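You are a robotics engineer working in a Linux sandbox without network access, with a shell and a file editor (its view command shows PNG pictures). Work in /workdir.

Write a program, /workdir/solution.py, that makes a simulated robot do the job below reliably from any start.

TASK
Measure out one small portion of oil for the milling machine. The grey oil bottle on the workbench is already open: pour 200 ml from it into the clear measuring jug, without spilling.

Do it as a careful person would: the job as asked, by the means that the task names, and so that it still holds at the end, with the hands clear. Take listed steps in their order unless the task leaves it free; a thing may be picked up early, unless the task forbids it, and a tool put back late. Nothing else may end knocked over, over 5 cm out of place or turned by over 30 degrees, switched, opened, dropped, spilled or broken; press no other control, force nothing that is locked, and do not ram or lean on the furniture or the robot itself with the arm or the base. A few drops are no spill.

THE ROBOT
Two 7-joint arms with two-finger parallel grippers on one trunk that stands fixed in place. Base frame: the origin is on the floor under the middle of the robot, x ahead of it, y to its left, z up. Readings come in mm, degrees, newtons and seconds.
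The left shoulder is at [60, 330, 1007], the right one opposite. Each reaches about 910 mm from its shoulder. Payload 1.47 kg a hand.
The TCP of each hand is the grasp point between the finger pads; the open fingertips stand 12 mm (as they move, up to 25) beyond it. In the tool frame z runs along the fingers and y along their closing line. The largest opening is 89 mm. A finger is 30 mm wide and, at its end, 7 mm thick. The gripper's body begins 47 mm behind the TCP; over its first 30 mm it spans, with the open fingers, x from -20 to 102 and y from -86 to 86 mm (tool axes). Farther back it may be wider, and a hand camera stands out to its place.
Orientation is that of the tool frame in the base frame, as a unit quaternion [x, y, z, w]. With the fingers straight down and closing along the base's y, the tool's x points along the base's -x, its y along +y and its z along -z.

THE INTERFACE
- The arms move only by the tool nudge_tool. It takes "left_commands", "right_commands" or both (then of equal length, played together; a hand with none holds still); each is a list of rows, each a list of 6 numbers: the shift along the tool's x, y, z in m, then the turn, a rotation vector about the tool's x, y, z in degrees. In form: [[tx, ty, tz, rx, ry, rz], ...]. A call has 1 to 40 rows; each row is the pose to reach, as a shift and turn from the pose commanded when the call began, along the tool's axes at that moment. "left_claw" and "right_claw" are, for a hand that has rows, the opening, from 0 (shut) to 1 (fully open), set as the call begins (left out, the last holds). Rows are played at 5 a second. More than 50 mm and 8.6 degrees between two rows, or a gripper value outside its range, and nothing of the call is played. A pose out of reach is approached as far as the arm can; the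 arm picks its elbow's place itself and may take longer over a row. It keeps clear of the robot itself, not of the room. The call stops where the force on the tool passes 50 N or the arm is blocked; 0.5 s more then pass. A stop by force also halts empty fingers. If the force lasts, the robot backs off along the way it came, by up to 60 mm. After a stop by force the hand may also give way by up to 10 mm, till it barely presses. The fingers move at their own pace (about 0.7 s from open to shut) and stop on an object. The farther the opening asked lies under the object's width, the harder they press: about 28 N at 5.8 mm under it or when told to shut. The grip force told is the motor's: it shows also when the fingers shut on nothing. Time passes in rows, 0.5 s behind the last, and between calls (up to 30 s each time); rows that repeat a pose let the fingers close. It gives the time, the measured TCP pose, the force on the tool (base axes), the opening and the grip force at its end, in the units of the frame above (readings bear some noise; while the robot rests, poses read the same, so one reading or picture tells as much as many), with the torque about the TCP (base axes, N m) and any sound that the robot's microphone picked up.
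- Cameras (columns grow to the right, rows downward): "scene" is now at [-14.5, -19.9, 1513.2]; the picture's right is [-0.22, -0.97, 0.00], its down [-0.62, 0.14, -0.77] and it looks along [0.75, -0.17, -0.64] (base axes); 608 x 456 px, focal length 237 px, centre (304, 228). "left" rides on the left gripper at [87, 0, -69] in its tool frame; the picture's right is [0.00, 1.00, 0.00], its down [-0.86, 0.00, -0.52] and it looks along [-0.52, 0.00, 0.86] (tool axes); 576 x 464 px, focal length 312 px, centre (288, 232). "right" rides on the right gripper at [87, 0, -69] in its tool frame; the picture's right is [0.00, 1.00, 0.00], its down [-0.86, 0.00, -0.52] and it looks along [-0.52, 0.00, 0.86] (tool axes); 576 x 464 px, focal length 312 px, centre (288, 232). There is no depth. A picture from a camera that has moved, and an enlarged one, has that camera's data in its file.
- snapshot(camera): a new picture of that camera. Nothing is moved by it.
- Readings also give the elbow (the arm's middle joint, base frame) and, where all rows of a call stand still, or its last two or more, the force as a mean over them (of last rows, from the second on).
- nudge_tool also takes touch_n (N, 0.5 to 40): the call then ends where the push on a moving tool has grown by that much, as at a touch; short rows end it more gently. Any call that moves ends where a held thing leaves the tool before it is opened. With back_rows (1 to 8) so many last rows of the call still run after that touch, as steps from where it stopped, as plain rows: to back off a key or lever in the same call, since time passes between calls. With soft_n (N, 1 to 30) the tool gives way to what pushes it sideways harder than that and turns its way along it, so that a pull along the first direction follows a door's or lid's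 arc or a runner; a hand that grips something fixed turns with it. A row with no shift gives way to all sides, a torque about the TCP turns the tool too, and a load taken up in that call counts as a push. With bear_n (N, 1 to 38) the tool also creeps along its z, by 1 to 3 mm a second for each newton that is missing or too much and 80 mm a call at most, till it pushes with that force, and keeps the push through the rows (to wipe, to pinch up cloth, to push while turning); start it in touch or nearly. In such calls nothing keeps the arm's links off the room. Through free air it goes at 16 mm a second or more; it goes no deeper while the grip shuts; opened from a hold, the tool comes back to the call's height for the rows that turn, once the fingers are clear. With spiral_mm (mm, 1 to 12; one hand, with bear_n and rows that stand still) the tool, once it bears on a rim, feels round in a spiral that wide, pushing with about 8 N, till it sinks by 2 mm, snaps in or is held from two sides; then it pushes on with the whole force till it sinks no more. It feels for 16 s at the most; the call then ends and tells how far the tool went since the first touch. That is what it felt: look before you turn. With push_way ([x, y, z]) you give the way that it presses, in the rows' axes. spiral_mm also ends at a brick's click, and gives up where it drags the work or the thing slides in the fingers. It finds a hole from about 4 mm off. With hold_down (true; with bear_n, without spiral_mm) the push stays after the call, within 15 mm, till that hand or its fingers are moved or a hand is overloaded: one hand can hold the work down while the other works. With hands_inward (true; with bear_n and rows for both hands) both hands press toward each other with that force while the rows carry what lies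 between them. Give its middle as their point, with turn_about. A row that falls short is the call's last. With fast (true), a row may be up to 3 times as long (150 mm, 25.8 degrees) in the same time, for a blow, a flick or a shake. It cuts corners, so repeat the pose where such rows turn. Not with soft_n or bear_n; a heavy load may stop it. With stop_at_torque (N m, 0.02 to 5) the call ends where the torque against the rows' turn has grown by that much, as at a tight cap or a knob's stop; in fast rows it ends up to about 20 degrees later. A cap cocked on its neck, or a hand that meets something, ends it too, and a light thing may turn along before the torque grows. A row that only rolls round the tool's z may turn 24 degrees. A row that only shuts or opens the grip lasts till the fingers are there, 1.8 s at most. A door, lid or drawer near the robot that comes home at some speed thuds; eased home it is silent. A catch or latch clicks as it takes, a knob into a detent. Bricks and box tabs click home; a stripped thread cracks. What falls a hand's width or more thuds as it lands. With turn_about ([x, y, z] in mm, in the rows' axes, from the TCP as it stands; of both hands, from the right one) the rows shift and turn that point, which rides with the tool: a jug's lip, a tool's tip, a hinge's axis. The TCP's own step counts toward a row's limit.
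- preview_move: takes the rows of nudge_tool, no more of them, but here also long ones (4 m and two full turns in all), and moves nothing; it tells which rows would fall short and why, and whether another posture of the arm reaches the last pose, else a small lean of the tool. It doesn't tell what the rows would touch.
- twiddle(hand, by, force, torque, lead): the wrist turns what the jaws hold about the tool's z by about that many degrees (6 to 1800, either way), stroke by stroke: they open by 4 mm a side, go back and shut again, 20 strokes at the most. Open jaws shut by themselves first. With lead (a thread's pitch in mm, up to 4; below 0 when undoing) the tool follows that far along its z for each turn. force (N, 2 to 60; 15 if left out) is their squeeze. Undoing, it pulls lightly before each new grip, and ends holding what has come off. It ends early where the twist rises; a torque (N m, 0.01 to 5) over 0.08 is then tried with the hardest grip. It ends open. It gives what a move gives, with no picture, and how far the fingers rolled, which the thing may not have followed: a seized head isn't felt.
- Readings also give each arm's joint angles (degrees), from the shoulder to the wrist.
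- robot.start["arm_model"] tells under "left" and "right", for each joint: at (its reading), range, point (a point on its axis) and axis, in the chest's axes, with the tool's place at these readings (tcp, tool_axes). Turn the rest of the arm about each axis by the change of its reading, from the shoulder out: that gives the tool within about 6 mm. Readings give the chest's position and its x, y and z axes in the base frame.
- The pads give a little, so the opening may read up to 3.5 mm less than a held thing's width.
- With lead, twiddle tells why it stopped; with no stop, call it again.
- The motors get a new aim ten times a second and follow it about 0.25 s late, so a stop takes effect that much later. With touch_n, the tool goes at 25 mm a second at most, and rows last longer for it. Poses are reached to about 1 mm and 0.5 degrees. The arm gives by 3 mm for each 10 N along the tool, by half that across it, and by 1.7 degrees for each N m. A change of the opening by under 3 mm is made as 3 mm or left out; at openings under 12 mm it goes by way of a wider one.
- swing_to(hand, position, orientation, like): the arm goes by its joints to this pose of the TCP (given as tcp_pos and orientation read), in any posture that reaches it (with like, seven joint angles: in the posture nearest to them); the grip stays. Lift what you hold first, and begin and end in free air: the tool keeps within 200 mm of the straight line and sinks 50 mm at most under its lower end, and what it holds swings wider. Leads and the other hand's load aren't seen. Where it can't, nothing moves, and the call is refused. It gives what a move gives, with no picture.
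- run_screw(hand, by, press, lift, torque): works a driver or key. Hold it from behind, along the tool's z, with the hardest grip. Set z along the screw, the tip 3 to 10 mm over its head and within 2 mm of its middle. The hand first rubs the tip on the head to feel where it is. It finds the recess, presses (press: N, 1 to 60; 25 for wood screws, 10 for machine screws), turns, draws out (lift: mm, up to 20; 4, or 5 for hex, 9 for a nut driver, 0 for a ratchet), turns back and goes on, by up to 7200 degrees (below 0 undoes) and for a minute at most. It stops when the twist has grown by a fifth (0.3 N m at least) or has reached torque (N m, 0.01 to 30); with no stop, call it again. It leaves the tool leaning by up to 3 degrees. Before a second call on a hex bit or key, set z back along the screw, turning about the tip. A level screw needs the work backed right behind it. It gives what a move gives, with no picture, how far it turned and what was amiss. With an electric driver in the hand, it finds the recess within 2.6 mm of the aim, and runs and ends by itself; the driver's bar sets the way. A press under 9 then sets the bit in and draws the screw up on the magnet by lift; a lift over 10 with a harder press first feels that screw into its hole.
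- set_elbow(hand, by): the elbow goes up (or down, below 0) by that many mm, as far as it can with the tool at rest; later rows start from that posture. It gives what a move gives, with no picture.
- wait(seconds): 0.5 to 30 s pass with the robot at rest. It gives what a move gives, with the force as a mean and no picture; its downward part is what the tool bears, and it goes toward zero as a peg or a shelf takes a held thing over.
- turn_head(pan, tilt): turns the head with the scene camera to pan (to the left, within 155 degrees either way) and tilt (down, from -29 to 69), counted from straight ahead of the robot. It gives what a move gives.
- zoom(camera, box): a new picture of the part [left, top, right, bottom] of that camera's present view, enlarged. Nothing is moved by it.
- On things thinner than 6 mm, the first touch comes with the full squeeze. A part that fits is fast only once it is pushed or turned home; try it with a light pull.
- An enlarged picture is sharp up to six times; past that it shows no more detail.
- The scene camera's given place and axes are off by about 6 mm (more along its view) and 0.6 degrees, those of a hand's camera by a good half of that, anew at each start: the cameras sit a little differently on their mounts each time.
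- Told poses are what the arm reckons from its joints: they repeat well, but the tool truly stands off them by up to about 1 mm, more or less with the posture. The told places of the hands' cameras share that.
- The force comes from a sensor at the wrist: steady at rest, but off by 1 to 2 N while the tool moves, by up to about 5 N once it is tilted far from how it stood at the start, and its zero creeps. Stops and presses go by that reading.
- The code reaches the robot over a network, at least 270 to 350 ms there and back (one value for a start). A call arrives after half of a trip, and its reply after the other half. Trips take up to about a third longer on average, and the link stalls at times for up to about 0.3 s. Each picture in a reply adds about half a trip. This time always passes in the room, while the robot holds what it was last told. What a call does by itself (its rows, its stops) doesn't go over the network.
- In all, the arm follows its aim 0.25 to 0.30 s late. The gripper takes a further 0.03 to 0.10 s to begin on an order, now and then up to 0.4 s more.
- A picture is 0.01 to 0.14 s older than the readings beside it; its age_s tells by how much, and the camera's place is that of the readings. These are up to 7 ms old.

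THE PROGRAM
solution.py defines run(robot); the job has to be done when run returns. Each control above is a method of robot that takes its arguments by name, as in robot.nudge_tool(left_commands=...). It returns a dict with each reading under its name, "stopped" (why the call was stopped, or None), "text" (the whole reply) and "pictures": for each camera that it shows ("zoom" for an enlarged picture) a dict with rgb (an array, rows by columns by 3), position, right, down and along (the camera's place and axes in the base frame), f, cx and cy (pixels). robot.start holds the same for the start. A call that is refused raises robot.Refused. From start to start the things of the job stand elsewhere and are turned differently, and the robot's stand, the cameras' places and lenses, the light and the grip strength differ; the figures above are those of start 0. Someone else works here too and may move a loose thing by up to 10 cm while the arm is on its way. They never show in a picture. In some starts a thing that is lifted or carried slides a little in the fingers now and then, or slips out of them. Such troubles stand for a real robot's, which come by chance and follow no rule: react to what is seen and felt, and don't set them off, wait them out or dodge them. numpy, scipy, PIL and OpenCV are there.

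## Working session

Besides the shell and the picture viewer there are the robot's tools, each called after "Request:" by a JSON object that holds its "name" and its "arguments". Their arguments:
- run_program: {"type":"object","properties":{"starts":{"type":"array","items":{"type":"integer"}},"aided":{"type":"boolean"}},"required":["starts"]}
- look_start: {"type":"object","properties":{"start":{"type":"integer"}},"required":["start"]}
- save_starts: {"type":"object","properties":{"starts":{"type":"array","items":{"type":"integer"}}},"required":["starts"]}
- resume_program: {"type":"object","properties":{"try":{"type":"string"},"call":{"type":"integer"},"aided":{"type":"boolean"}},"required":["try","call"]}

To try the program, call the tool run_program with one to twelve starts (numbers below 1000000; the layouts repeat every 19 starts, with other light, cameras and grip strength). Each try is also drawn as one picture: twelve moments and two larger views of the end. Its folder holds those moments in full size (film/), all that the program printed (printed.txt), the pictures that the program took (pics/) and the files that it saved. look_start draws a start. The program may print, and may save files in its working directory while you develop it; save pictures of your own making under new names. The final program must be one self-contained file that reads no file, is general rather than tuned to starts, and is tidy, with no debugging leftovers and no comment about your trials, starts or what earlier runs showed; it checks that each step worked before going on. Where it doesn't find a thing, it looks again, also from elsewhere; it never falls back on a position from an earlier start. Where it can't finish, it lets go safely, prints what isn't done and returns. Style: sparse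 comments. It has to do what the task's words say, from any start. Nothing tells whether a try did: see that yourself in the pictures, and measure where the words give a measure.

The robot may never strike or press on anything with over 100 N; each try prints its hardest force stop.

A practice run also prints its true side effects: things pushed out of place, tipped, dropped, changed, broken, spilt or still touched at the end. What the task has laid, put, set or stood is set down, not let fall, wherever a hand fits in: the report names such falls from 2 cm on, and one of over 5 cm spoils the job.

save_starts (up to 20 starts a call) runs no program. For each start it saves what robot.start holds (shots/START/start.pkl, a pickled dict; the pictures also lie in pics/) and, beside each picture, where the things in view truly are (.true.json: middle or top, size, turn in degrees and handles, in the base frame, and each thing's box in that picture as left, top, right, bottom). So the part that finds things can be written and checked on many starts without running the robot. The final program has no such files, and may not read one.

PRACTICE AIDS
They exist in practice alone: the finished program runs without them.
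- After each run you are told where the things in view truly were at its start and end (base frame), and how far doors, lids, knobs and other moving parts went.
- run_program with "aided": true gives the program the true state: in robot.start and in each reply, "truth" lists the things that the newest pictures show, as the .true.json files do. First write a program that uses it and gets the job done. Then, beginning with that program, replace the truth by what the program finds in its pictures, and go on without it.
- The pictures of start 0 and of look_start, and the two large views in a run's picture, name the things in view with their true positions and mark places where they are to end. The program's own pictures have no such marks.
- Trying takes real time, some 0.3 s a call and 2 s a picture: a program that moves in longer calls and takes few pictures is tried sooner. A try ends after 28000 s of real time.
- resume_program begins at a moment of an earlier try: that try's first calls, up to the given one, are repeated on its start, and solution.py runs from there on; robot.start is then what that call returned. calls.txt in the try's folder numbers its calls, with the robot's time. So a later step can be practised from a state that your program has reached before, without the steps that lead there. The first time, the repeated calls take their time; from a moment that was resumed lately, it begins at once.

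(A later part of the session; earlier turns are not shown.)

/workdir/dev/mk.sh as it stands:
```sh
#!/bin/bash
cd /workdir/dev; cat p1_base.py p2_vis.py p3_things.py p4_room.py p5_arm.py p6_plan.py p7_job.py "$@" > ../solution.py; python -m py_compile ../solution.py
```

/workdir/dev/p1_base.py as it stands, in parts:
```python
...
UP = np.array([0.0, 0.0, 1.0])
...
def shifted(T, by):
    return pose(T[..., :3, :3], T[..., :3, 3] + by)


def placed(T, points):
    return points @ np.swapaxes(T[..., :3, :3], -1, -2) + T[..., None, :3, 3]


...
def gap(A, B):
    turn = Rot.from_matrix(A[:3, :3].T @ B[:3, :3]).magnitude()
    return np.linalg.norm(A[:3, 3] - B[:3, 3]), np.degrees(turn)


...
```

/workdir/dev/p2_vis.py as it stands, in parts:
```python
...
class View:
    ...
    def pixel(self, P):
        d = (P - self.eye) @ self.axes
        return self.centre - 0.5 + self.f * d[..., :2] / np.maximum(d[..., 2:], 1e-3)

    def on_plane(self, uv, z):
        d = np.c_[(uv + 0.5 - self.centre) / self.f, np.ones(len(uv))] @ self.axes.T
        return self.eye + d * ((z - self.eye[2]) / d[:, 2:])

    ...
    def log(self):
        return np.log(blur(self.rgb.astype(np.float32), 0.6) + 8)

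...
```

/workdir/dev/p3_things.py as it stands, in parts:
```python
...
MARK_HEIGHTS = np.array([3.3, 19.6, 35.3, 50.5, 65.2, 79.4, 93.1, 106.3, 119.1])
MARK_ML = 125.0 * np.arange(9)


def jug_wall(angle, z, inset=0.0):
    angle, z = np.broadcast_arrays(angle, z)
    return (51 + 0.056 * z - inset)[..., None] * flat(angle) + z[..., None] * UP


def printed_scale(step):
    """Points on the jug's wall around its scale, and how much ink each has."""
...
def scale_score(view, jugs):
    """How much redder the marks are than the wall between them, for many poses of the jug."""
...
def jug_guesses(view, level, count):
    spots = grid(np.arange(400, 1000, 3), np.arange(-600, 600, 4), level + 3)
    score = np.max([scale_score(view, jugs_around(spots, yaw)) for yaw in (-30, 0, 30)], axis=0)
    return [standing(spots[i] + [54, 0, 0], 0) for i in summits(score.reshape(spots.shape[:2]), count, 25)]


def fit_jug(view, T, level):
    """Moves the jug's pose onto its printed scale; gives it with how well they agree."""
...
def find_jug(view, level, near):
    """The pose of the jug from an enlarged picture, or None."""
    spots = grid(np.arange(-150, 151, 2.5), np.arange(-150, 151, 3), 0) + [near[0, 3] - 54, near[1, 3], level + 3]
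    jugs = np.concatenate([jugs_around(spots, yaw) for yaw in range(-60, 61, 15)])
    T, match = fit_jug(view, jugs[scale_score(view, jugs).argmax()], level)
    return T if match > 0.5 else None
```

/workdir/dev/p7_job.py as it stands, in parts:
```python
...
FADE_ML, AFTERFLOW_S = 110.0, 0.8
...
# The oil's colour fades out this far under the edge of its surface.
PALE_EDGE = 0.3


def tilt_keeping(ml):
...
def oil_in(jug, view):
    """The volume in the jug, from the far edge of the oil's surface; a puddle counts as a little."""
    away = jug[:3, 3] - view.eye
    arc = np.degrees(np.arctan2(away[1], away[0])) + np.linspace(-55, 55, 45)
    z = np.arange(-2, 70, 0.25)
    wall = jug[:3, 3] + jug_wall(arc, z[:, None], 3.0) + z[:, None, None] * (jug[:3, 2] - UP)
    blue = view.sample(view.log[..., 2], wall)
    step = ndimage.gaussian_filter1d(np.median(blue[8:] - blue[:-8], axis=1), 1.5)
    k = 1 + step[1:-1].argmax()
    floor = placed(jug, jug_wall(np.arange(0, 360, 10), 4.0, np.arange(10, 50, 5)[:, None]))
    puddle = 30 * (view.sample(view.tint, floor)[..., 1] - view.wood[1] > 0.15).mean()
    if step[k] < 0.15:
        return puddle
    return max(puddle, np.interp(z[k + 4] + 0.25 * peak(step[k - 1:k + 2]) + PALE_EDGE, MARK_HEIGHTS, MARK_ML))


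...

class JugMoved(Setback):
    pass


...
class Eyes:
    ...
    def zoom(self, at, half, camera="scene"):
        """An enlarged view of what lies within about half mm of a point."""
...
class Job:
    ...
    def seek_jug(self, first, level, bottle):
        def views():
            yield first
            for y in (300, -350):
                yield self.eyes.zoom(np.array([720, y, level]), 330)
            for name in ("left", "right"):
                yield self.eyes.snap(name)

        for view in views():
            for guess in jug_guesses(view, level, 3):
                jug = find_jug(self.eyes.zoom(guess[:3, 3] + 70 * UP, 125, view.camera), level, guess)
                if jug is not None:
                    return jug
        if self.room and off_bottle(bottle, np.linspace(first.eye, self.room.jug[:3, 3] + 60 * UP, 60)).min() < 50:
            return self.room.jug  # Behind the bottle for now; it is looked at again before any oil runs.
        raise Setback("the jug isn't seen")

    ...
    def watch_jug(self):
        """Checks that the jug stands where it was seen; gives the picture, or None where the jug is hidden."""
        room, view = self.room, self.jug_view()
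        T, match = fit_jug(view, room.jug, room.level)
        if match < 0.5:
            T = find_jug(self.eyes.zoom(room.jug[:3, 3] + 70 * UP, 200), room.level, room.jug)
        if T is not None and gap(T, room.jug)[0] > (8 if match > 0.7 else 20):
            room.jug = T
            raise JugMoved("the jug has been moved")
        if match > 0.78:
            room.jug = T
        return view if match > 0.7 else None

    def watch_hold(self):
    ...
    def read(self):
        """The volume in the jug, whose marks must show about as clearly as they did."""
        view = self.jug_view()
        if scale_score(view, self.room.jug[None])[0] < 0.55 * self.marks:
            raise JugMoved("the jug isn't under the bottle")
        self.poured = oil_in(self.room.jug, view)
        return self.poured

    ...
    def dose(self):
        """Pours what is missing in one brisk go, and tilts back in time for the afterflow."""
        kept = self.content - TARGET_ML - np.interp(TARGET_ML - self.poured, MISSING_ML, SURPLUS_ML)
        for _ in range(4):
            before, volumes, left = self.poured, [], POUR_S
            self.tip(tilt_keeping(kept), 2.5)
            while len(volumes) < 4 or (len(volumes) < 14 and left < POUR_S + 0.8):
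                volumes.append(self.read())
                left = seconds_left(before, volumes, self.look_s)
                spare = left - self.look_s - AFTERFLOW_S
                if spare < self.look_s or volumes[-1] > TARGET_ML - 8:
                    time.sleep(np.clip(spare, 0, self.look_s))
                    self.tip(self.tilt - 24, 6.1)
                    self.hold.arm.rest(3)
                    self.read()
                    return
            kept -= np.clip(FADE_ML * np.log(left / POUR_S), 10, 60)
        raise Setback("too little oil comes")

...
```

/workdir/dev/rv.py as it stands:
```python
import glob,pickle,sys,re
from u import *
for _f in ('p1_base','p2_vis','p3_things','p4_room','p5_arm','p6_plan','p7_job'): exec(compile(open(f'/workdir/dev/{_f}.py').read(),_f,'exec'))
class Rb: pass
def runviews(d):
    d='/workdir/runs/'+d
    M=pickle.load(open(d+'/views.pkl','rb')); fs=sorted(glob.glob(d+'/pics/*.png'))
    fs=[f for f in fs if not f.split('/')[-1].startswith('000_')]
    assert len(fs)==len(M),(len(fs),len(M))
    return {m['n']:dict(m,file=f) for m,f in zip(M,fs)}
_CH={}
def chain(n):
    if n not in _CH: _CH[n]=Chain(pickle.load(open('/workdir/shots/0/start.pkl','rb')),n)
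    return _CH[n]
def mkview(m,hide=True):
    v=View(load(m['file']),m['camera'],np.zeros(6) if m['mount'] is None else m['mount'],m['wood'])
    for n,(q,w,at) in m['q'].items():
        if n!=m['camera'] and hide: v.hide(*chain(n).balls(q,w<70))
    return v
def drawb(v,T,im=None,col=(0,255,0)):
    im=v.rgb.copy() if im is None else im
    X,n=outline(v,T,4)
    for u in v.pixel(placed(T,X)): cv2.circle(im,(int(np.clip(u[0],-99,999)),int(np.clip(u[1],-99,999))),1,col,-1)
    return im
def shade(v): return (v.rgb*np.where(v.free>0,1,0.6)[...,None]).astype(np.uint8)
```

Request:
{"name": "run_program", "arguments": {"starts": [101,102,103,104,105,106,107,108,109,110,111,112], "aided": false}}

```text
start 101: the program ran to its end; ended at 256 s after 184 calls; force stops 0; side effects: none; picture: runs/044_start101/film.png
truly, at the start (base frame, mm): way oil bottle middle [676.0, -21.0, 991.0], turned -99.0 degrees; measuring jug middle [798.0, 204.0, 954.0], turned -91.0 degrees
truly, at the end (base frame, mm): way oil bottle middle [679.0, -21.0, 991.0], turned -98.0 degrees; measuring jug middle [798.0, 205.0, 953.0], turned -90.0 degrees; deburring stone middle [710.0, -390.0, 892.0], turned 0.0 degrees
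truly, parts that move: spray button slides from 0 (shut) to 4 (open) mm: -0 at the start, -0 to -0 on the way, -0 at the end; left workbench drawer slides from 0 (shut) to 465 (open) mm: 0 at the start, 0 to 0 on the way, 0 at the end
Done: about 199 ml of oil are in the jug.

start 102: the program ran to its end; ended at 160 s after 122 calls; force stops 0; side effects: none; picture: runs/044_start102/film.png
truly, at the start (base frame, mm): way oil bottle middle [613.0, -6.0, 991.0], turned -4.0 degrees; measuring jug middle [648.0, 204.0, 954.0], turned -91.0 degrees; job card middle [550.0, -200.0, 881.0], turned -90.0 degrees; spray button middle [750.0, -30.0, 1051.0], slid to -0.0 (shut 0.0, open 4.0)
truly, at the end (base frame, mm): way oil bottle middle [608.0, -7.0, 991.0], turned -4.0 degrees; measuring jug middle [648.0, 205.0, 953.0], turned -90.0 degrees; deburring stone middle [560.0, -390.0, 892.0], turned 0.0 degrees; microfibre cloth middle [650.0, 419.0, 883.0], its own corners [[486.0, 588.0, 884.0], [484.0, 265.0, 883.0], [804.0, 255.0, 883.0], [809.0, 579.0, 883.0]], 100% lying open; job card middle [550.0, -200.0, 881.0], turned -90.0 degrees; parts scale middle [620.0, -600.0, 889.0], turned -90.0 degrees
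truly, parts that move: spray button slides from 0 (shut) to 4 (open) mm: -0 at the start, -0 to -0 on the way, -0 at the end; left workbench drawer slides from 0 (shut) to 465 (open) mm: 0 at the start, 0 to 0 on the way, 0 at the end
Done: about 196 ml of oil are in the jug.

start 103: the program ran to its end; ended at 239 s after 181 calls; force stops 0; side effects: none; picture: runs/044_start103/film.png
truly, at the start (base frame, mm): way oil bottle middle [625.0, -143.0, 991.0], turned -151.0 degrees; measuring jug middle [748.0, 104.0, 954.0], turned -91.0 degrees
truly, at the end (base frame, mm): way oil bottle middle [623.0, -145.0, 991.0], turned -151.0 degrees; measuring jug middle [748.0, 105.0, 953.0], turned -90.0 degrees; deburring stone middle [660.0, -490.0, 892.0], turned 0.0 degrees; job card middle [650.0, -300.0, 881.0], turned -90.0 degrees
truly, parts that move: spray button slides from 0 (shut) to 4 (open) mm: -0 at the start, -0 to -0 on the way, -0 at the end; left workbench drawer slides from 0 (shut) to 465 (open) mm: 0 at the start, 0 to 0 on the way, 0 at the end
Done: about 199 ml of oil are in the jug.

start 104: the program ran to its end; ended at 151 s after 114 calls; force stops 0; side effects: none; picture: runs/044_start104/film.png
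truly, at the start (base frame, mm): way oil bottle middle [539.0, -13.0, 991.0], turned 115.0 degrees; measuring jug middle [698.0, 204.0, 954.0], turned -91.0 degrees
truly, at the end (base frame, mm): way oil bottle middle [539.0, -10.0, 991.0], turned 116.0 degrees; measuring jug middle [698.0, 205.0, 953.0], turned -90.0 degrees; deburring stone middle [610.0, -390.0, 892.0], turned 0.0 degrees; job card middle [600.0, -200.0, 881.0], turned -90.0 degrees; microfibre cloth middle [700.0, 419.0, 883.0], its own corners [[536.0, 588.0, 884.0], [534.0, 265.0, 883.0], [854.0, 255.0, 883.0], [859.0, 579.0, 883.0]], 100% lying open; parts scale tare button middle [584.0, -655.0, 899.0], slid to -0.0 (shut 0.0, open 2.0)
truly, parts that move: parts scale tare button slides from 0 (shut) to 2 (open) mm: -0 at the start, -0 to -0 on the way, -0 at the end; spray button slides from 0 (shut) to 4 (open) mm: -0 at the start, -0 to -0 on the way, -0 at the end; left workbench drawer slides from 0 (shut) to 465 (open) mm: 0 at the start, 0 to 0 on the way, 0 at the end
Done: about 198 ml of oil are in the jug.

start 105: the program ran to its end; ended at 262 s after 203 calls; force stops 0; side effects: spilled 6 ml, which were soaked up; picture: runs/044_start105/film.png
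truly, at the start (base frame, mm): way oil bottle middle [559.0, 133.0, 991.0], turned 117.0 degrees; measuring jug middle [698.0, 204.0, 954.0], turned -91.0 degrees
truly, at the end (base frame, mm): way oil bottle middle [558.0, 126.0, 991.0], turned 118.0 degrees; measuring jug middle [698.0, 205.0, 953.0], turned -90.0 degrees; deburring stone middle [610.0, -390.0, 892.0], turned 0.0 degrees; job card middle [600.0, -200.0, 881.0], turned -90.0 degrees; microfibre cloth middle [700.0, 419.0, 883.0], its own corners [[536.0, 588.0, 884.0], [534.0, 265.0, 883.0], [854.0, 255.0, 883.0], [859.0, 579.0, 883.0]], 100% lying open; parts scale tare button middle [584.0, -655.0, 899.0], slid to -0.0 (shut 0.0, open 2.0)
truly, parts that move: parts scale tare button slides from 0 (shut) to 2 (open) mm: -0 at the start, -0 to -0 on the way, -0 at the end; spray button slides from 0 (shut) to 4 (open) mm: -0 at the start, -0 to -0 on the way, -0 at the end; left workbench drawer slides from 0 (shut) to 465 (open) mm: 0 at the start, 0 to 0 on the way, 0 at the end
Setback: the jug is hidden.
Not done well: about 376 ml of oil are in the jug, which is too much.

start 106: the program ran to its end; ended at 189 s after 150 calls; force stops 0; side effects: none; picture: runs/044_start106/film.png
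truly, at the start (base frame, mm): way oil bottle middle [591.0, -120.0, 991.0], turned 99.0 degrees; measuring jug middle [748.0, 154.0, 954.0], turned -91.0 degrees
truly, at the end (base frame, mm): way oil bottle middle [591.0, -112.0, 991.0], turned 97.0 degrees; measuring jug middle [748.0, 155.0, 953.0], turned -90.0 degrees; deburring stone middle [660.0, -440.0, 892.0], turned 0.0 degrees; job card middle [650.0, -250.0, 881.0], turned -90.0 degrees
truly, parts that move: spray button slides from 0 (shut) to 4 (open) mm: -0 at the start, -0 to -0 on the way, -0 at the end; left workbench drawer slides from 0 (shut) to 465 (open) mm: 0 at the start, 0 to 0 on the way, 0 at the end
Setback: the bottle has slipped in the fingers.
Done: about 200 ml of oil are in the jug.

start 107: the program ran to its end; ended at 145 s after 102 calls; force stops 0; side effects: none; picture: runs/044_start107/film.png
truly, at the start (base frame, mm): way oil bottle middle [541.0, -59.0, 991.0], turned -70.0 degrees; measuring jug middle [698.0, 104.0, 954.0], turned -91.0 degrees
truly, at the end (base frame, mm): way oil bottle middle [539.0, -62.0, 991.0], turned -70.0 degrees; measuring jug middle [698.0, 105.0, 953.0], turned -90.0 degrees; deburring stone middle [610.0, -490.0, 892.0], turned 0.0 degrees; job card middle [600.0, -300.0, 881.0], turned -90.0 degrees; microfibre cloth middle [700.0, 319.0, 883.0], its own corners [[536.0, 488.0, 884.0], [534.0, 165.0, 883.0], [854.0, 155.0, 883.0], [859.0, 479.0, 883.0]], 100% lying open
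truly, parts that move: spray button slides from 0 (shut) to 4 (open) mm: -0 at the start, -0 to -0 on the way, -0 at the end; left workbench drawer slides from 0 (shut) to 465 (open) mm: 0 at the start, 0 to 0 on the way, 0 at the end
Done: about 196 ml of oil are in the jug.

start 108: the program ran to its end; ended at 247 s after 184 calls; force stops 0; side effects: none; picture: runs/044_start108/film.png
truly, at the start (base frame, mm): way oil bottle middle [783.0, -311.0, 991.0], turned 97.0 degrees; measuring jug middle [798.0, 104.0, 954.0], turned -91.0 degrees
truly, at the end (base frame, mm): way oil bottle middle [785.0, -314.0, 991.0], turned 97.0 degrees; measuring jug middle [798.0, 105.0, 953.0], turned -90.0 degrees; deburring stone middle [710.0, -490.0, 892.0], turned 0.0 degrees; job card middle [700.0, -300.0, 881.0], turned -90.0 degrees
truly, parts that move: spray button slides from 0 (shut) to 4 (open) mm: -0 at the start, -0 to -0 on the way, -0 at the end; spray bottle trigger turns from 0 (shut) to 20 (open) degrees: -0 at the start, -0 to -0 on the way, -0 at the end; left workbench drawer slides from 0 (shut) to 465 (open) mm: 0 at the start, 0 to 0 on the way, 0 at the end
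Done: about 199 ml of oil are in the jug.

start 109: the program ran to its end; ended at 244 s after 180 calls; force stops 0; side effects: none; picture: runs/044_start109/film.png
truly, at the start (base frame, mm): way oil bottle middle [739.0, -17.0, 991.0], turned 47.0 degrees; measuring jug middle [798.0, 154.0, 954.0], turned -91.0 degrees
truly, at the end (base frame, mm): way oil bottle middle [741.0, -18.0, 991.0], turned 46.0 degrees; measuring jug middle [798.0, 155.0, 953.0], turned -90.0 degrees; deburring stone middle [710.0, -440.0, 892.0], turned 0.0 degrees
truly, parts that move: spray button slides from 0 (shut) to 4 (open) mm: -0 at the start, -0 to -0 on the way, -0 at the end; left workbench drawer slides from 0 (shut) to 465 (open) mm: 0 at the start, 0 to 0 on the way, 0 at the end; spray bottle trigger turns from 0 (shut) to 20 (open) degrees: -0 at the start, -0 to -0 on the way, -0 at the end
Setback: the right arm was held up (stopped in row 8 (right hand): the held thing left the tool; the commanded pose is now the measured one).
Done: about 196 ml of oil are in the jug.

start 110: the program ran to its end; ended at 144 s after 117 calls; force stops 0; side effects: none; picture: runs/044_start110/film.png
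truly, at the start (base frame, mm): way oil bottle middle [657.0, 17.0, 991.0], turned -53.0 degrees; measuring jug middle [798.0, 104.0, 954.0], turned -91.0 degrees
truly, at the end (base frame, mm): way oil bottle middle [650.0, 23.0, 991.0], turned -54.0 degrees; measuring jug middle [798.0, 105.0, 953.0], turned -90.0 degrees; deburring stone middle [710.0, -490.0, 892.0], turned 0.0 degrees; job card middle [700.0, -300.0, 881.0], turned -90.0 degrees
truly, parts that move: spray button slides from 0 (shut) to 4 (open) mm: -0 at the start, -0 to -0 on the way, -0 at the end; left workbench drawer slides from 0 (shut) to 465 (open) mm: 0 at the start, 0 to 0 on the way, 0 at the end
Done: about 200 ml of oil are in the jug.

start 111: the program ran to its end; ended at 247 s after 189 calls; force stops 0; side effects: none; picture: runs/044_start111/film.png
truly, at the start (base frame, mm): way oil bottle middle [721.0, -121.0, 991.0], turned 108.0 degrees; measuring jug middle [748.0, 154.0, 954.0], turned -91.0 degrees; parts scale tare button middle [634.0, -705.0, 899.0], slid to -0.0 (shut 0.0, open 2.0)
truly, at the end (base frame, mm): way oil bottle middle [723.0, -123.0, 991.0], turned 108.0 degrees; measuring jug middle [748.0, 155.0, 953.0], turned -90.0 degrees; deburring stone middle [660.0, -440.0, 892.0], turned 0.0 degrees; job card middle [650.0, -250.0, 881.0], turned -90.0 degrees
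truly, parts that move: parts scale tare button slides from 0 (shut) to 2 (open) mm: -0 at the start, -0 to -0 on the way, -0 at the end; spray button slides from 0 (shut) to 4 (open) mm: -0 at the start, -0 to -0 on the way, -0 at the end; left workbench drawer slides from 0 (shut) to 465 (open) mm: 0 at the start, 0 to 0 on the way, 0 at the end; spray bottle trigger turns from 0 (shut) to 20 (open) degrees: -0 at the start, -0 to -0 on the way, -0 at the end
Done: about 198 ml of oil are in the jug.

start 112: the program ran to its end; ended at 481 s after 344 calls; force stops 0; side effects: none; picture: runs/044_start112/film.png
truly, at the start (base frame, mm): way oil bottle middle [634.0, -118.0, 991.0], turned -66.0 degrees; measuring jug middle [648.0, 104.0, 954.0], turned -91.0 degrees; spray button middle [750.0, -130.0, 1051.0], slid to -0.0 (shut 0.0, open 4.0); job card middle [550.0, -300.0, 881.0], turned -90.0 degrees
truly, at the end (base frame, mm): way oil bottle middle [634.0, -119.0, 991.0], turned -67.0 degrees; measuring jug middle [648.0, 105.0, 953.0], turned -90.0 degrees; deburring stone middle [560.0, -490.0, 892.0], turned 0.0 degrees; job card middle [550.0, -300.0, 881.0], turned -90.0 degrees; microfibre cloth middle [657.0, 323.0, 884.0], its own corners [[485.0, 487.0, 884.0], [550.0, 273.0, 899.0], [804.0, 155.0, 883.0], [809.0, 479.0, 883.0]], 89% lying open; rubber stamp middle [730.0, -330.0, 919.0], turned -90.0 degrees; spray button middle [750.0, -130.0, 1051.0], slid to -0.0 (shut 0.0, open 4.0)
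truly, parts that move: spray button slides from 0 (shut) to 4 (open) mm: -0 at the start, -0 to -0 on the way, -0 at the end; left workbench drawer slides from 0 (shut) to 465 (open) mm: 0 at the start, 0 to 0 on the way, 0 at the end; spray bottle trigger turns from 0 (shut) to 20 (open) degrees: -0 at the start, -0 to -0 on the way, -0 at the end
Setback: the bottle didn't come up.
Setback: the bottle has slipped in the fingers.
Setback: the right arm was held up (stopped in row 12 (right hand): the held thing left the tool; the commanded pose is now the measured one).
Done: about 198 ml of oil are in the jug.
```

```bash
cd /workdir/runs; grep -v "fit_bottle" 044_start105/log.txt | sed 's/ F \[.*\] M \[.*\]//' | cut -c1-130 | sed -n '3,100p' | awk '!/nudge_tool left 1 /'
```

```text
 fit_jug 19 [730.5 233.8 885.3 y3.5 t3.5] 0.66
survey 4.58 879.53 500.0 590.0 [557.4 130.2 879.5 y117.1 t0.0] [730.5 233.8 885.3 y3.5 t3.5]
pouring_hold True 0.43
  #20 swing_to left 0 31.8 [ 497.9  246.5 1127.9] [ -54    9   32  118 -103  -74   56] 88.8  
  #23 nudge_tool left 4 34.6 [497.3 246.  997.6] [ -52   24   30  129 -101  -66   32] 88.8  
  #26 nudge_tool left 2 37.1 [520.1 197.6 983.7] [-47  27  33 132 -92 -59  26] 88.8  
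  #29 nudge_tool left 4 39.9 [546.3 151.8 969.3] [-43  32  36 129 -86 -52  22] 88.8  
  #33 nudge_tool left 5 44.9 [546.6 152.3 969.6] [-43  32  36 129 -85 -52  22] 57.1  
  #34 nudge_tool left 5 46.8 [546.4 151.8 991.5] [-43  28  37 128 -87 -53  27] 57.1  
 track 36 [0. 0. 0.] 0.52 [ 558.1  130.8 1012.6] None
taken left side 180
 fit_jug 38 [731.0 234.5 884.6 y3.8 t3.8] 0.49
 fit_jug 39 [767.8 249.9 883.5 y5.9 t6.0] 0.45
  #40 nudge_tool left 10 55.8 [521.  300.9 992.4] [-57  18  28 142 -82 -62  22] 57.1  
 track 41 [0. 0. 0.] 0.5 [ 538.7  284.7 1013.9] None
 fit_jug 43 [729.7 231.3 884.9 y2.4 t2.6] 0.73
  #44 nudge_tool left 10 61.0 [611.3 396.5 996.8] [-57  22  29 135 -61 -52  17] 57.1  
 track 45 [1. 0. 0.] 0.52 [ 633.7  388.  1017.3] None
 fit_jug 47 [728.7 230.4 885.7 y2.1 t2.4] 0.73
  #48 nudge_tool left 10 66.2 [762.4 392.2 999.7] [-47  43  33 102 -63 -33  22] 57.1  
 track 49 [1. 0. 0.] 0.48 [ 785.1  384.1 1020.1] None
 fit_jug 51 [730.2 231.2 884.1 y2.3 t2.4] 0.73
  #52 nudge_tool left 13 72.7 [ 744.7  342.2 1112.5] [-22  19  14 116 -31 -35 -28] 57.1  
 track 53 [-3. -1.  0.] 0.48 [ 760.5  318.1 1129.8] None
 fit_jug 55 [729.0 230.4 885.2 y2.0 t2.3] 0.73
  #56 nudge_tool left 11 78.0 [ 754.3  366.2 1080. ] [-12  26   3 115 -21 -48 -61] 57.1  
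dose 78.0 71.85 None 0.0 0.5
dose 79.6 73.79 None 0.0 0.5
dose 81.2 75.37 None 0.0 0.5
dose 82.8 76.59 None 0.0 0.5
dose 84.4 77.58 None 0.0 0.5
dose 86.0 78.57 None 4.69 0.5
  #68 nudge_tool left 3 88.0 [ 755.3  368.9 1078.2] [ -9  29  -1 114 -18 -54 -74] 57.1  
dose 88.0 85.01 702.35 18.85 0.49
  left 4.57
dose 88.0 85.01 702.35 20.1 0.49
  left 6.11
dose 88.0 85.01 702.35 20.21 0.49
  left 11.25
dose 88.0 85.01 702.35 18.33 0.49
  left 22.73
dose 91.2 86.33 702.35 0.94 0.49
  left 4.86
dose 91.2 86.33 702.35 0.42 0.49
  left 6.63
dose 91.2 86.33 702.35 0.0 0.49
  left 12.5
dose 91.2 86.33 702.35 0.1 0.49
  left 24.53
dose 94.4 87.66 702.35 0.0 0.49
  left 4.7
dose 94.4 87.66 702.35 0.1 0.49
  left 6.37
dose 94.4 87.66 702.35 52.6 0.49
  left 5.69
dose 94.4 87.66 702.35 0.0 0.49
  left 15.14
setback the jug isn't under the bottle
  #85 nudge_tool left 9 101.0 [ 746.3  344.5 1109.6] [-21  19  12 115 -30 -36 -28] 57.1  
 fit_jug 86 [727.9 230.8 885.0 y2.5 t1.8] 0.71
  #87 nudge_tool left 8 104.6 [ 743.5  390.4 1059.8] [-37  27  21 111 -50 -36   2] 57.1  
 track 88 [ 0. -1. -1.] 0.46 [ 763.   375.1 1079.2] None
 fit_jug 90 [728.4 230.9 884.7 y2.4 t1.9] 0.69
  #91 nudge_tool left 8 109.3 [763.5 391.9 999.6] [-45  43  31 101 -62 -35  22] 57.1  
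 track 92 [ 0. -1. -1.] 0.45 [ 785.1  384.  1021.1] None
 fit_jug 94 [729.2 231.3 883.9 y2.4 t1.9] 0.69
  #95 nudge_tool left 13 115.2 [ 744.8  343.1 1111.3] [-22  20  13 115 -32 -37 -27] 57.1  
 track 96 [ 0. -1. -1.] 0.42 [ 761.3  320.9 1126.4] None
 fit_jug 98 [728.1 230.7 884.8 y2.3 t1.8] 0.69
setback the jug is hidden
 track 100 [ 0. -1. -1.] 0.47 [ 761.4  320.7 1127.1] None
landing [558.1 130.7 879.5 y119.4 t0.0] asked [558.1 130.7 879.5 y119.4 t0.0] 0.02
  #102 nudge_tool left 10 124.0 [ 599.3  358.  1091.7] [-42  11  12 123 -81 -58   9] 57.1  
 track 103 [-1.  0. -1.] 0.44 [ 610.   332.  1108.7] None
 fit_jug 105 [729.1 231.3 884.0 y2.5 t1.8] 0.69
  #106 nudge_tool left 10 129.2 [ 525.9  243.9 1063.1] [-37   6  16 134 -87 -63  21] 57.1  
 track 107 [ 0.  0. -1.] 0.48 [ 535.   219.  1081.4] None
 fit_jug 109 [737.4 234.3 881.6 y1.8 t4.0] 0.01
 fit_jug 110 [667.2 238.7 882.6 y33.4 t4.7] 0.27
  #111 nudge_tool left 10 135.6 [546.9 151.8 992.2] [-30  26  23 128 -83 -60  26] 57.1  
 track 112 [0. 1. 0.] 0.46 [ 559.   130.3 1014.1] None
 fit_jug 114 [730.8 235.4 883.8 y4.8 t3.3] 0.44
 fit_jug 115 [763.4 243.2 883.6 y3.2 t2.4] 0.39
  #116 nudge_tool left 32 144.4 [547.4 150.6 969.5] [-30  29  23 129 -82 -59  22] 57.1 stopped in row 22 (left hand): the force on
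  #117 nudge_tool left 5 146.5 [547.5 151.8 969.5] [-30  29  23 129 -82 -59  23] 88.8  
  #118 nudge_tool left 4 149.0 [495.6 243.9 996.7] [-39  21  16 133 -96 -70  29] 88.8  
  #119 nudge_tool left 5 150.8 [ 495.1  243.4 1127.9] [ -39    6   16  121 -100  -75   55] 88.8  
  #122 swing_to left 0 155.2 [ 480.6  319.3 1249.9] [ 12 -45  -9 134   0  36  -9] 88.8  
 fit_jug 140 [695.7 218.5 883.4 y1.0 t1.2] 0.73
survey 4.15 879.52 500.0 590.0 [558.3 127.4 879.5 y117.0 t0.0] [695.7 218.5 883.4 y1.0 t1.2]
```

```bash
cd /workdir/dev; cat > z22.py <<'E'
from rv import *
from PIL import Image
V=runviews('044_start105'); ims=[]
for n in (19,55):
    v=mkview(V[n]); T=V[55]['jug']; wall,ink=printed_scale(0.7)
    im=np.clip(v.rgb*1.4,0,255).astype(np.uint8)
    for u in v.pixel(placed(T,wall[ink>0.5][::3])): cv2.circle(im,(int(u[0]),int(u[1])),0,(0,255,0),-1)
    ims.append(im)
Image.fromarray(np.hstack(ims)).save('/tmp/a.png')
S=[];P=[]
for d in sorted(glob.glob('/workdir/runs/03[478]_*')+glob.glob('/workdir/runs/04[34]_*')):
    L=open(d+'/log.txt').read().split('\n'); last=None; got=False
    for l in L:
        if l.startswith(' fit_jug'): last=float(l.split()[-1])
        if l.startswith('survey'): S.append((last,d.split('/')[-1]))
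        if l.startswith('dose') and not got: P.append((last,d.split('/')[-1])); got=True
print('survey',len(S),sorted(S)[:14]); print('pour',len(P),sorted(P)[:12])
E
python z22.py
```

```text
survey 82 [(0.19, '037_start69'), (0.66, '044_start105'), (0.73, '044_start105'), (0.74, '037_start67'), (0.76, '038_start86'), (0.87, '034_start31'), (0.87, '043_start92'), (0.87, '043_start96'), (0.87, '043_start96'), (0.87, '044_start102'), (0.87, '044_start111'), (0.88, '034_start35'), (0.88, '037_start71'), (0.88, '037_start71')]
pour 60 [(0.73, '044_start105'), (0.87, '044_start102'), (0.87, '044_start111'), (0.88, '043_start92'), (0.88, '044_start104'), (0.89, '034_start31'), (0.89, '037_start73'), (0.89, '038_start84'), (0.89, '043_start94'), (0.89, '043_start96'), (0.89, '043_start99'), (0.89, '044_start107')]
```

View /tmp/a.png

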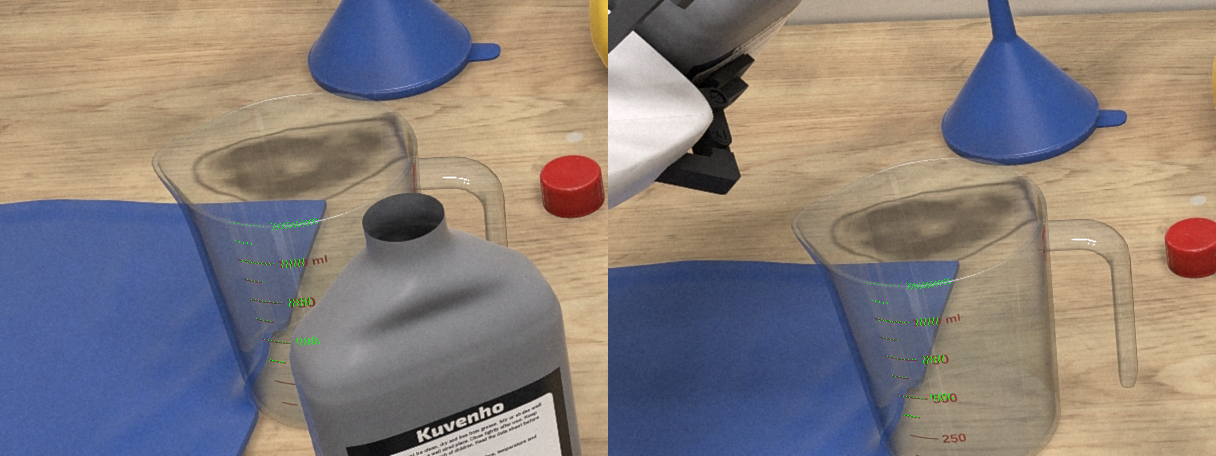

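```bash
cd /workdir/runs; grep -v "fit_bottle\|fit_jug\|  left\|^dose" 044_start112/log.txt | grep -A14 "taken left side" | sed 's/ M \[.*\]//; s/nudge_tool//' | cut -c1-120 | head -34; cd ../dev; python - <<'E'
import glob
r=[]
for d in sorted(glob.glob('/workdir/runs/03[478]_*')+glob.glob('/workdir/runs/04[34]_*')):
    p=[l.split() for l in open(d+'/log.txt') if l.startswith('dose') and 'None' not in l]
    r.append((float(p[3][4]),d[-8:]))
print(sorted(r)[:6])
E
```

```text
taken left side 180
  #112  left 11 160.9 [477.   65.1 997.3] [ 19  16  41 146  59 -72 -25] F [ 1.2 -2.9  3.7] 58.8  
 track 113 [22.  8.  4.] 0.42 [508.8  61.9 999.1] None
  #116  left 11 166.4 [ 511.9  221.7 1020.2] [  7  -7  30 159  50 -49 -19] F [-0.8 -1.2 -0.2] 58.0  
 track 117 [50. -4.  7.] 0.43 [533.2 222.9 992.7] None
  #119  left 15 169.6 [ 512.   221.2 1020.2] [  7  -7  30 159  51 -49 -19] F [-0.5 -0.7 -3.4] 58.0 stopped in row 3 (lef
  #120  left 5 171.9 [ 512.   221.3 1020.2] [  7  -7  30 159  51 -49 -19] F [ 0.  -0.1 -0.2] 88.8  
  #121  left 4 173.7 [ 406.   215.3 1048.2] [ 19 -28  41 170  78 -47 -26] F [-0.1  0.3 -0.2] 88.8  
  #122  left 5 175.6 [ 406.8  215.3 1178.9] [ 26 -38  25 145 108 -43 -79] F [-0.2  0.  -0.4] 88.8  
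setback the bottle has slipped in the fingers
  #123 swing_to left 0 178.9 [ 480.4  320.5 1249.7] [ 12 -45  -9 134   0  36  -9] F [ 0.1 -0.3 -0.2] 88.8  
survey 3.8 879.51 450.0 490.0 [530.8 218.1 879.5 y-177.7 t0.0] [648.0 120.6 882.8 y0.7 t1.9]
pouring_hold False 0.03
transfer left True [585.0 -70.0 879.5 y145.0 t0.0] 1.07
  #142 swing_to left 0 205.7 [ 479.7  244.9 1206.5] [  6 -35   0 125  17  53 -28] F [ 0.  -0.1 -0.5] 88.8  
--
taken left side 180
  #196  left 11 279.8 [ 495.8  -59.6 1000.4] [ 25  17   4 139 -34 -52  13] F [ 0.   0.4 -7.3] 57.1  
 track 197 [-1.  0.  0.] 0.44 [ 509.3  -79.6 1022.8] None
  #200  left 11 285.2 [ 470.7  109.4 1001.3] [ 11   4  -7 158 -48 -64  14] F [ 0.2  0.4 -7.2] 57.1  
 track 201 [-1.  0.  0.] 0.43 [ 486.7   91.8 1024. ] None
  #205  left 11 291.9 [518.3 270.2 999.5] [ -2   7 -18 154 -58 -66  18] F [ 0.   0.2 -7.2] 57.1  
 track 206 [6. 3. 0.] 0.43 [ 541.1  255.8 1015.1] None
  #209  left 11 297.4 [ 676.6  280.1 1002.4] [  5  22 -16 129 -39 -54  23] F [-0.1  0.3 -7.5] 57.1  
 track 210 [ 9.  3. -2.] 0.41 [ 702.3  270.6 1014. ] None
  #213  left 13 303.3 [ 659.9  228.2 1115.4] [ 26   5 -19 136  -6 -41 -40] F [ 0.2  0.1 -7.5] 57.1  
 track 214 [ 9.  3. -2.] 0.41 [ 682.3  210.7 1124.2] None
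  #217  left 11 308.7 [ 667.3  248.  1082.2] [ 28  15 -23 136  -2 -56 -66] F [ 0.   0.2 -7. ] 57.1  
  #219  left 1 310.4 [ 667.5  248.5 1079.6] [ 28  15 -23 136  -2 -56 -67] F [-0.1  0.1 -7.8] 57.1  
  #221  left 1 312.1 [ 667.5  248.5 1078.2] [ 28  16 -23 136  -2 -58 -68] F [ 0.   0.2 -7. ] 57.1  
  #223  left 1 313.8 [ 667.7  248.5 1078.6] [ 29  16 -23 136  -2 -58 -70] F [ 0.2  0.4 -7.1] 57.1  
[(18.33, 'start105'), (102.27, '_start98'), (103.53, '_start91'), (106.75, '_start67'), (110.84, '_start89'), (111.02, '_start95')]
```

View /workdir/runs/044_start112/film.png

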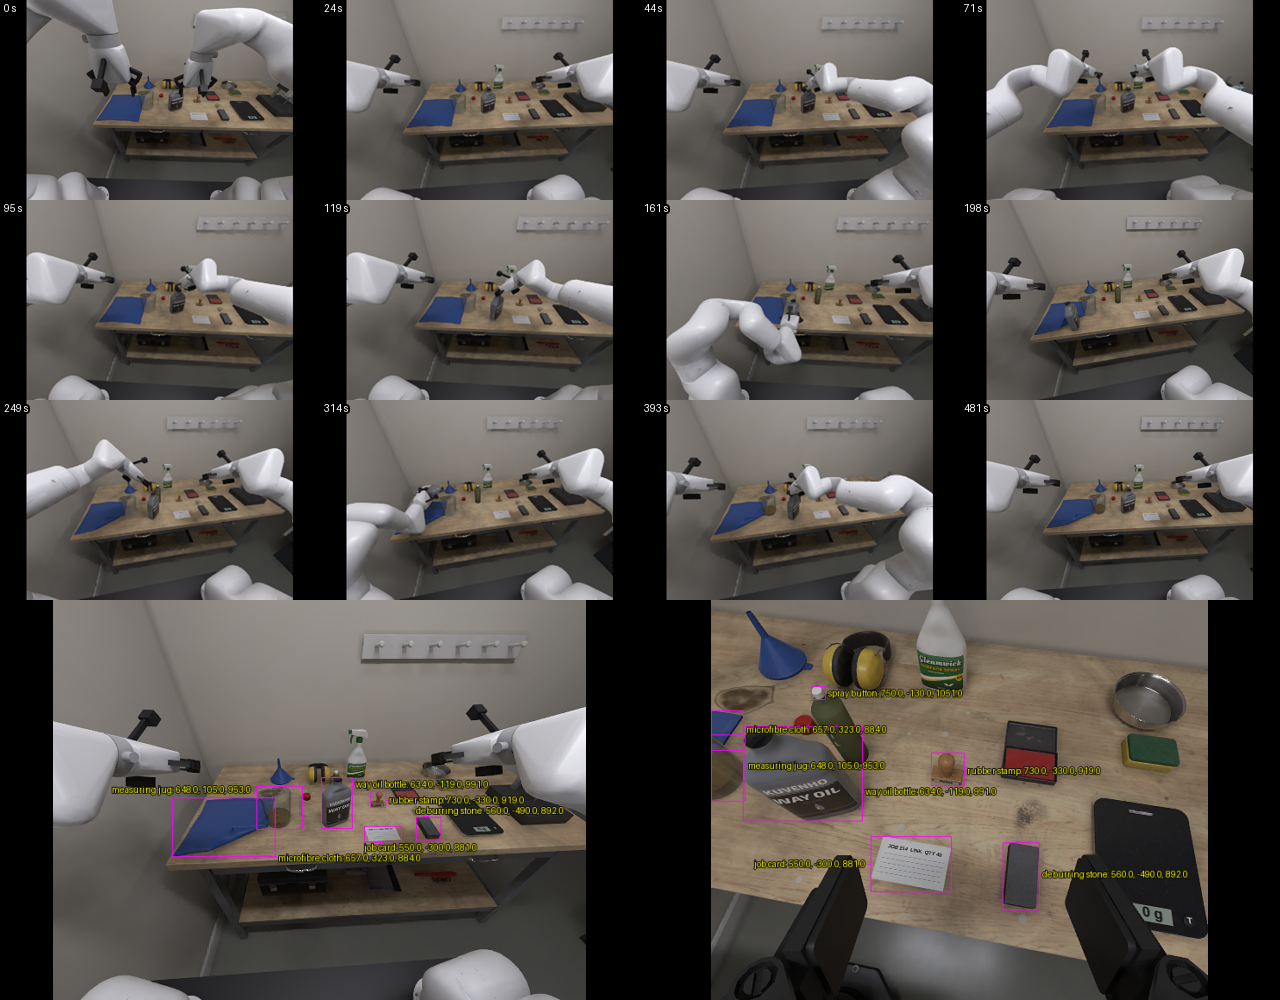

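```bash
cd /workdir/dev; mkdir -p old/v044; cp p?_*.py old/v044/; python - <<'E'
def sub(f,a,b,n=1):
    s=open(f).read(); assert s.count(a)==n,(f,a,s.count(a)); open(f,'w').write(s.replace(a,b))
sub('p3_things.py','''    """The pose of the jug from an enlarged picture, or None."""''','''    """The likeliest pose of the jug in an enlarged picture, and how well its scale agrees."""''')
sub('p3_things.py','''    T, match = fit_jug(view, jugs[scale_score(view, jugs).argmax()], level)
    return T if match > 0.5 else None
''','''    T = jugs[scale_score(view, jugs).argmax()]
    # The scale looks much the same when it is shifted by a mark or two.
    marks = placed(T, jug_wall(180, MARK_HEIGHTS[2:7]))
    shifts = view.on_plane(view.pixel(marks), marks[2, 2]) - marks[2]
    return max((fit_jug(view, shifted(T, shift), level) for shift in shifts), key=lambda fit: fit[1])
''')
sub('p3_things.py','''MARK_ML = 125.0 * np.arange(9)
''','''MARK_ML = 125.0 * np.arange(9)
# How well the scale has to agree with a picture.
FAINT, READABLE, CLEAR = 0.5, 0.7, 0.8
''')
sub('p7_job.py','''        for view in views():
            for guess in jug_guesses(view, level, 3):
                jug = find_jug(self.eyes.zoom(guess[:3, 3] + 70 * UP, 125, view.camera), level, guess)
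                if jug is not None:
                    return jug
''','''        best, most = None, FAINT
        for view in views():
            for guess in jug_guesses(view, level, 3) if best is None else [best]:
                jug, match = find_jug(self.eyes.zoom(guess[:3, 3] + 70 * UP, 125, view.camera), level, guess)
                if match > CLEAR:
                    return jug
                if match > most:
                    best, most = jug, match
        if best is not None:
            return best
''')
sub('p7_job.py','''        if match < 0.5:
            T = find_jug(self.eyes.zoom(room.jug[:3, 3] + 70 * UP, 200), room.level, room.jug)
        if T is not None and gap(T, room.jug)[0] > (8 if match > 0.7 else 20):
            room.jug = T
            raise JugMoved("the jug has been moved")
        if match > 0.78:
            room.jug = T
        return view if match > 0.7 else None
''','''        if match < CLEAR:
            around = self.eyes.zoom(room.jug[:3, 3] + 70 * UP, 125 if match > FAINT else 200)
            found, better = find_jug(around, room.level, room.jug)
            if better > match + 0.06:
                T, match, view = found, better, around
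        if match > FAINT and gap(T, room.jug)[0] > (8 if match > READABLE else 20):
            room.jug = T
            raise JugAmiss("the jug isn't where it was")
        if match > CLEAR:
            room.jug = T
        return view if match > READABLE else None
''')
sub('p7_job.py','JugMoved','JugAmiss',3)
sub('p7_job.py','''class JugAmiss(Setback):
    pass
''','''class JugAmiss(Setback):
    """The jug has to be looked at afresh."""
''')
sub('p7_job.py','''            kept -= np.clip(FADE_ML''','''            if max(volumes) <= PUDDLE_ML:
                self.content -= 50
                raise JugAmiss("no level is seen in the jug")
            kept -= np.clip(FADE_ML''')
sub('p7_job.py','''    puddle = 30 * (''','''    puddle = PUDDLE_ML * (''')
sub('p7_job.py','''PALE_EDGE = 0.3
''','''PALE_EDGE = 0.3
PUDDLE_ML = 30.0
''')
E
cat > z23.py <<'E'
from rv import *
import time
for d in ('044_start105','037_start67','038_start86','043_start92','044_start112'):
    V=runviews(d); L=[l.split() for l in open(f'/workdir/runs/{d}/log.txt') if l.startswith(' fit_jug')]
    true=V[max(V)]['jug']; out=[]; t=time.process_time()
    ns=list(dict.fromkeys(int(l[1]) for l in L))[:22]
    for n in ns:
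        v=mkview(V[n]); T,m=find_jug(v,880.,true); m0=fit_jug(v,true,880.)[1]
        out.append('%d:%.0f/%.2f/%.2f'%(n,gap(T,true)[0],m,m0))
    print(d,'%.1fs'%((time.process_time()-t)/len(ns)),' '.join(out))
E
python z23.py
```

```text
044_start105 6.1s 19:0/0.72/0.72 38:40/0.49/0.47 39:40/0.47/0.44 43:3/0.88/0.88 47:2/0.88/0.88 51:3/0.88/0.88 55:2/0.88/0.88 86:4/0.88/0.88 90:4/0.88/0.88 94:3/0.88/0.88 98:4/0.88/0.88 105:4/0.88/0.88 109:167/0.18/0.16 110:123/0.28/0.14 114:39/0.44/0.41 115:73/0.40/0.36 140:2/0.73/0.73 159:11/0.45/0.45 160:83/0.36/0.40 164:2/0.88/0.88 168:1/0.89/0.89 172:1/0.89/0.89
037_start67 6.2s 19:4/0.74/0.74 38:38/0.50/0.45 39:42/0.48/0.41 43:5/0.90/0.90 47:5/0.90/0.90 51:5/0.90/0.90 106:6/0.88/0.88 110:2/0.85/0.85 114:36/0.52/0.46 115:37/0.48/0.42
038_start86 5.8s 19:2/0.76/0.76 38:43/0.50/0.48 39:43/0.49/0.46 43:3/0.91/0.91 47:2/0.91/0.91 51:2/0.91/0.91 55:3/0.92/0.92 94:2/0.90/0.90 98:1/0.90/0.90 102:42/0.49/0.45 103:37/0.45/0.42
043_start92 5.9s 19:2/0.88/0.88 38:2/0.88/0.88 42:1/0.88/0.88 46:1/0.88/0.88 72:1/0.77/0.77 76:2/0.78/0.78 107:1/0.88/0.88 126:1/0.87/0.87 130:2/0.81/0.81 134:87/0.28/0.08 135:154/0.32/0.10 139:2/0.88/0.88 143:1/0.88/0.88 147:1/0.88/0.88 196:1/0.86/0.86 200:130/0.20/0.04 201:129/0.20/0.12 205:6/0.62/0.61 209:1/0.86/0.86 257:0/0.87/0.87 276:1/0.87/0.87 280:1/0.86/0.86
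044_start112 6.1s 19:1/0.90/0.90 58:1/0.91/0.91 77:0/0.91/0.91 81:1/0.91/0.91 85:1/0.90/0.90 111:1/0.90/0.90 115:2/0.77/0.77 141:2/0.90/0.90 160:0/0.90/0.90 164:34/0.43/0.42 165:34/0.38/0.40 169:2/0.91/0.91 195:1/0.90/0.91 199:2/0.90/0.90 203:143/0.27/0.03 204:147/0.22/0.07 208:1/0.90/0.90 212:1/0.91/0.91 216:1/0.91/0.91 254:1/0.90/0.90 258:118/0.30/-0.02 259:111/0.27/0.04
```

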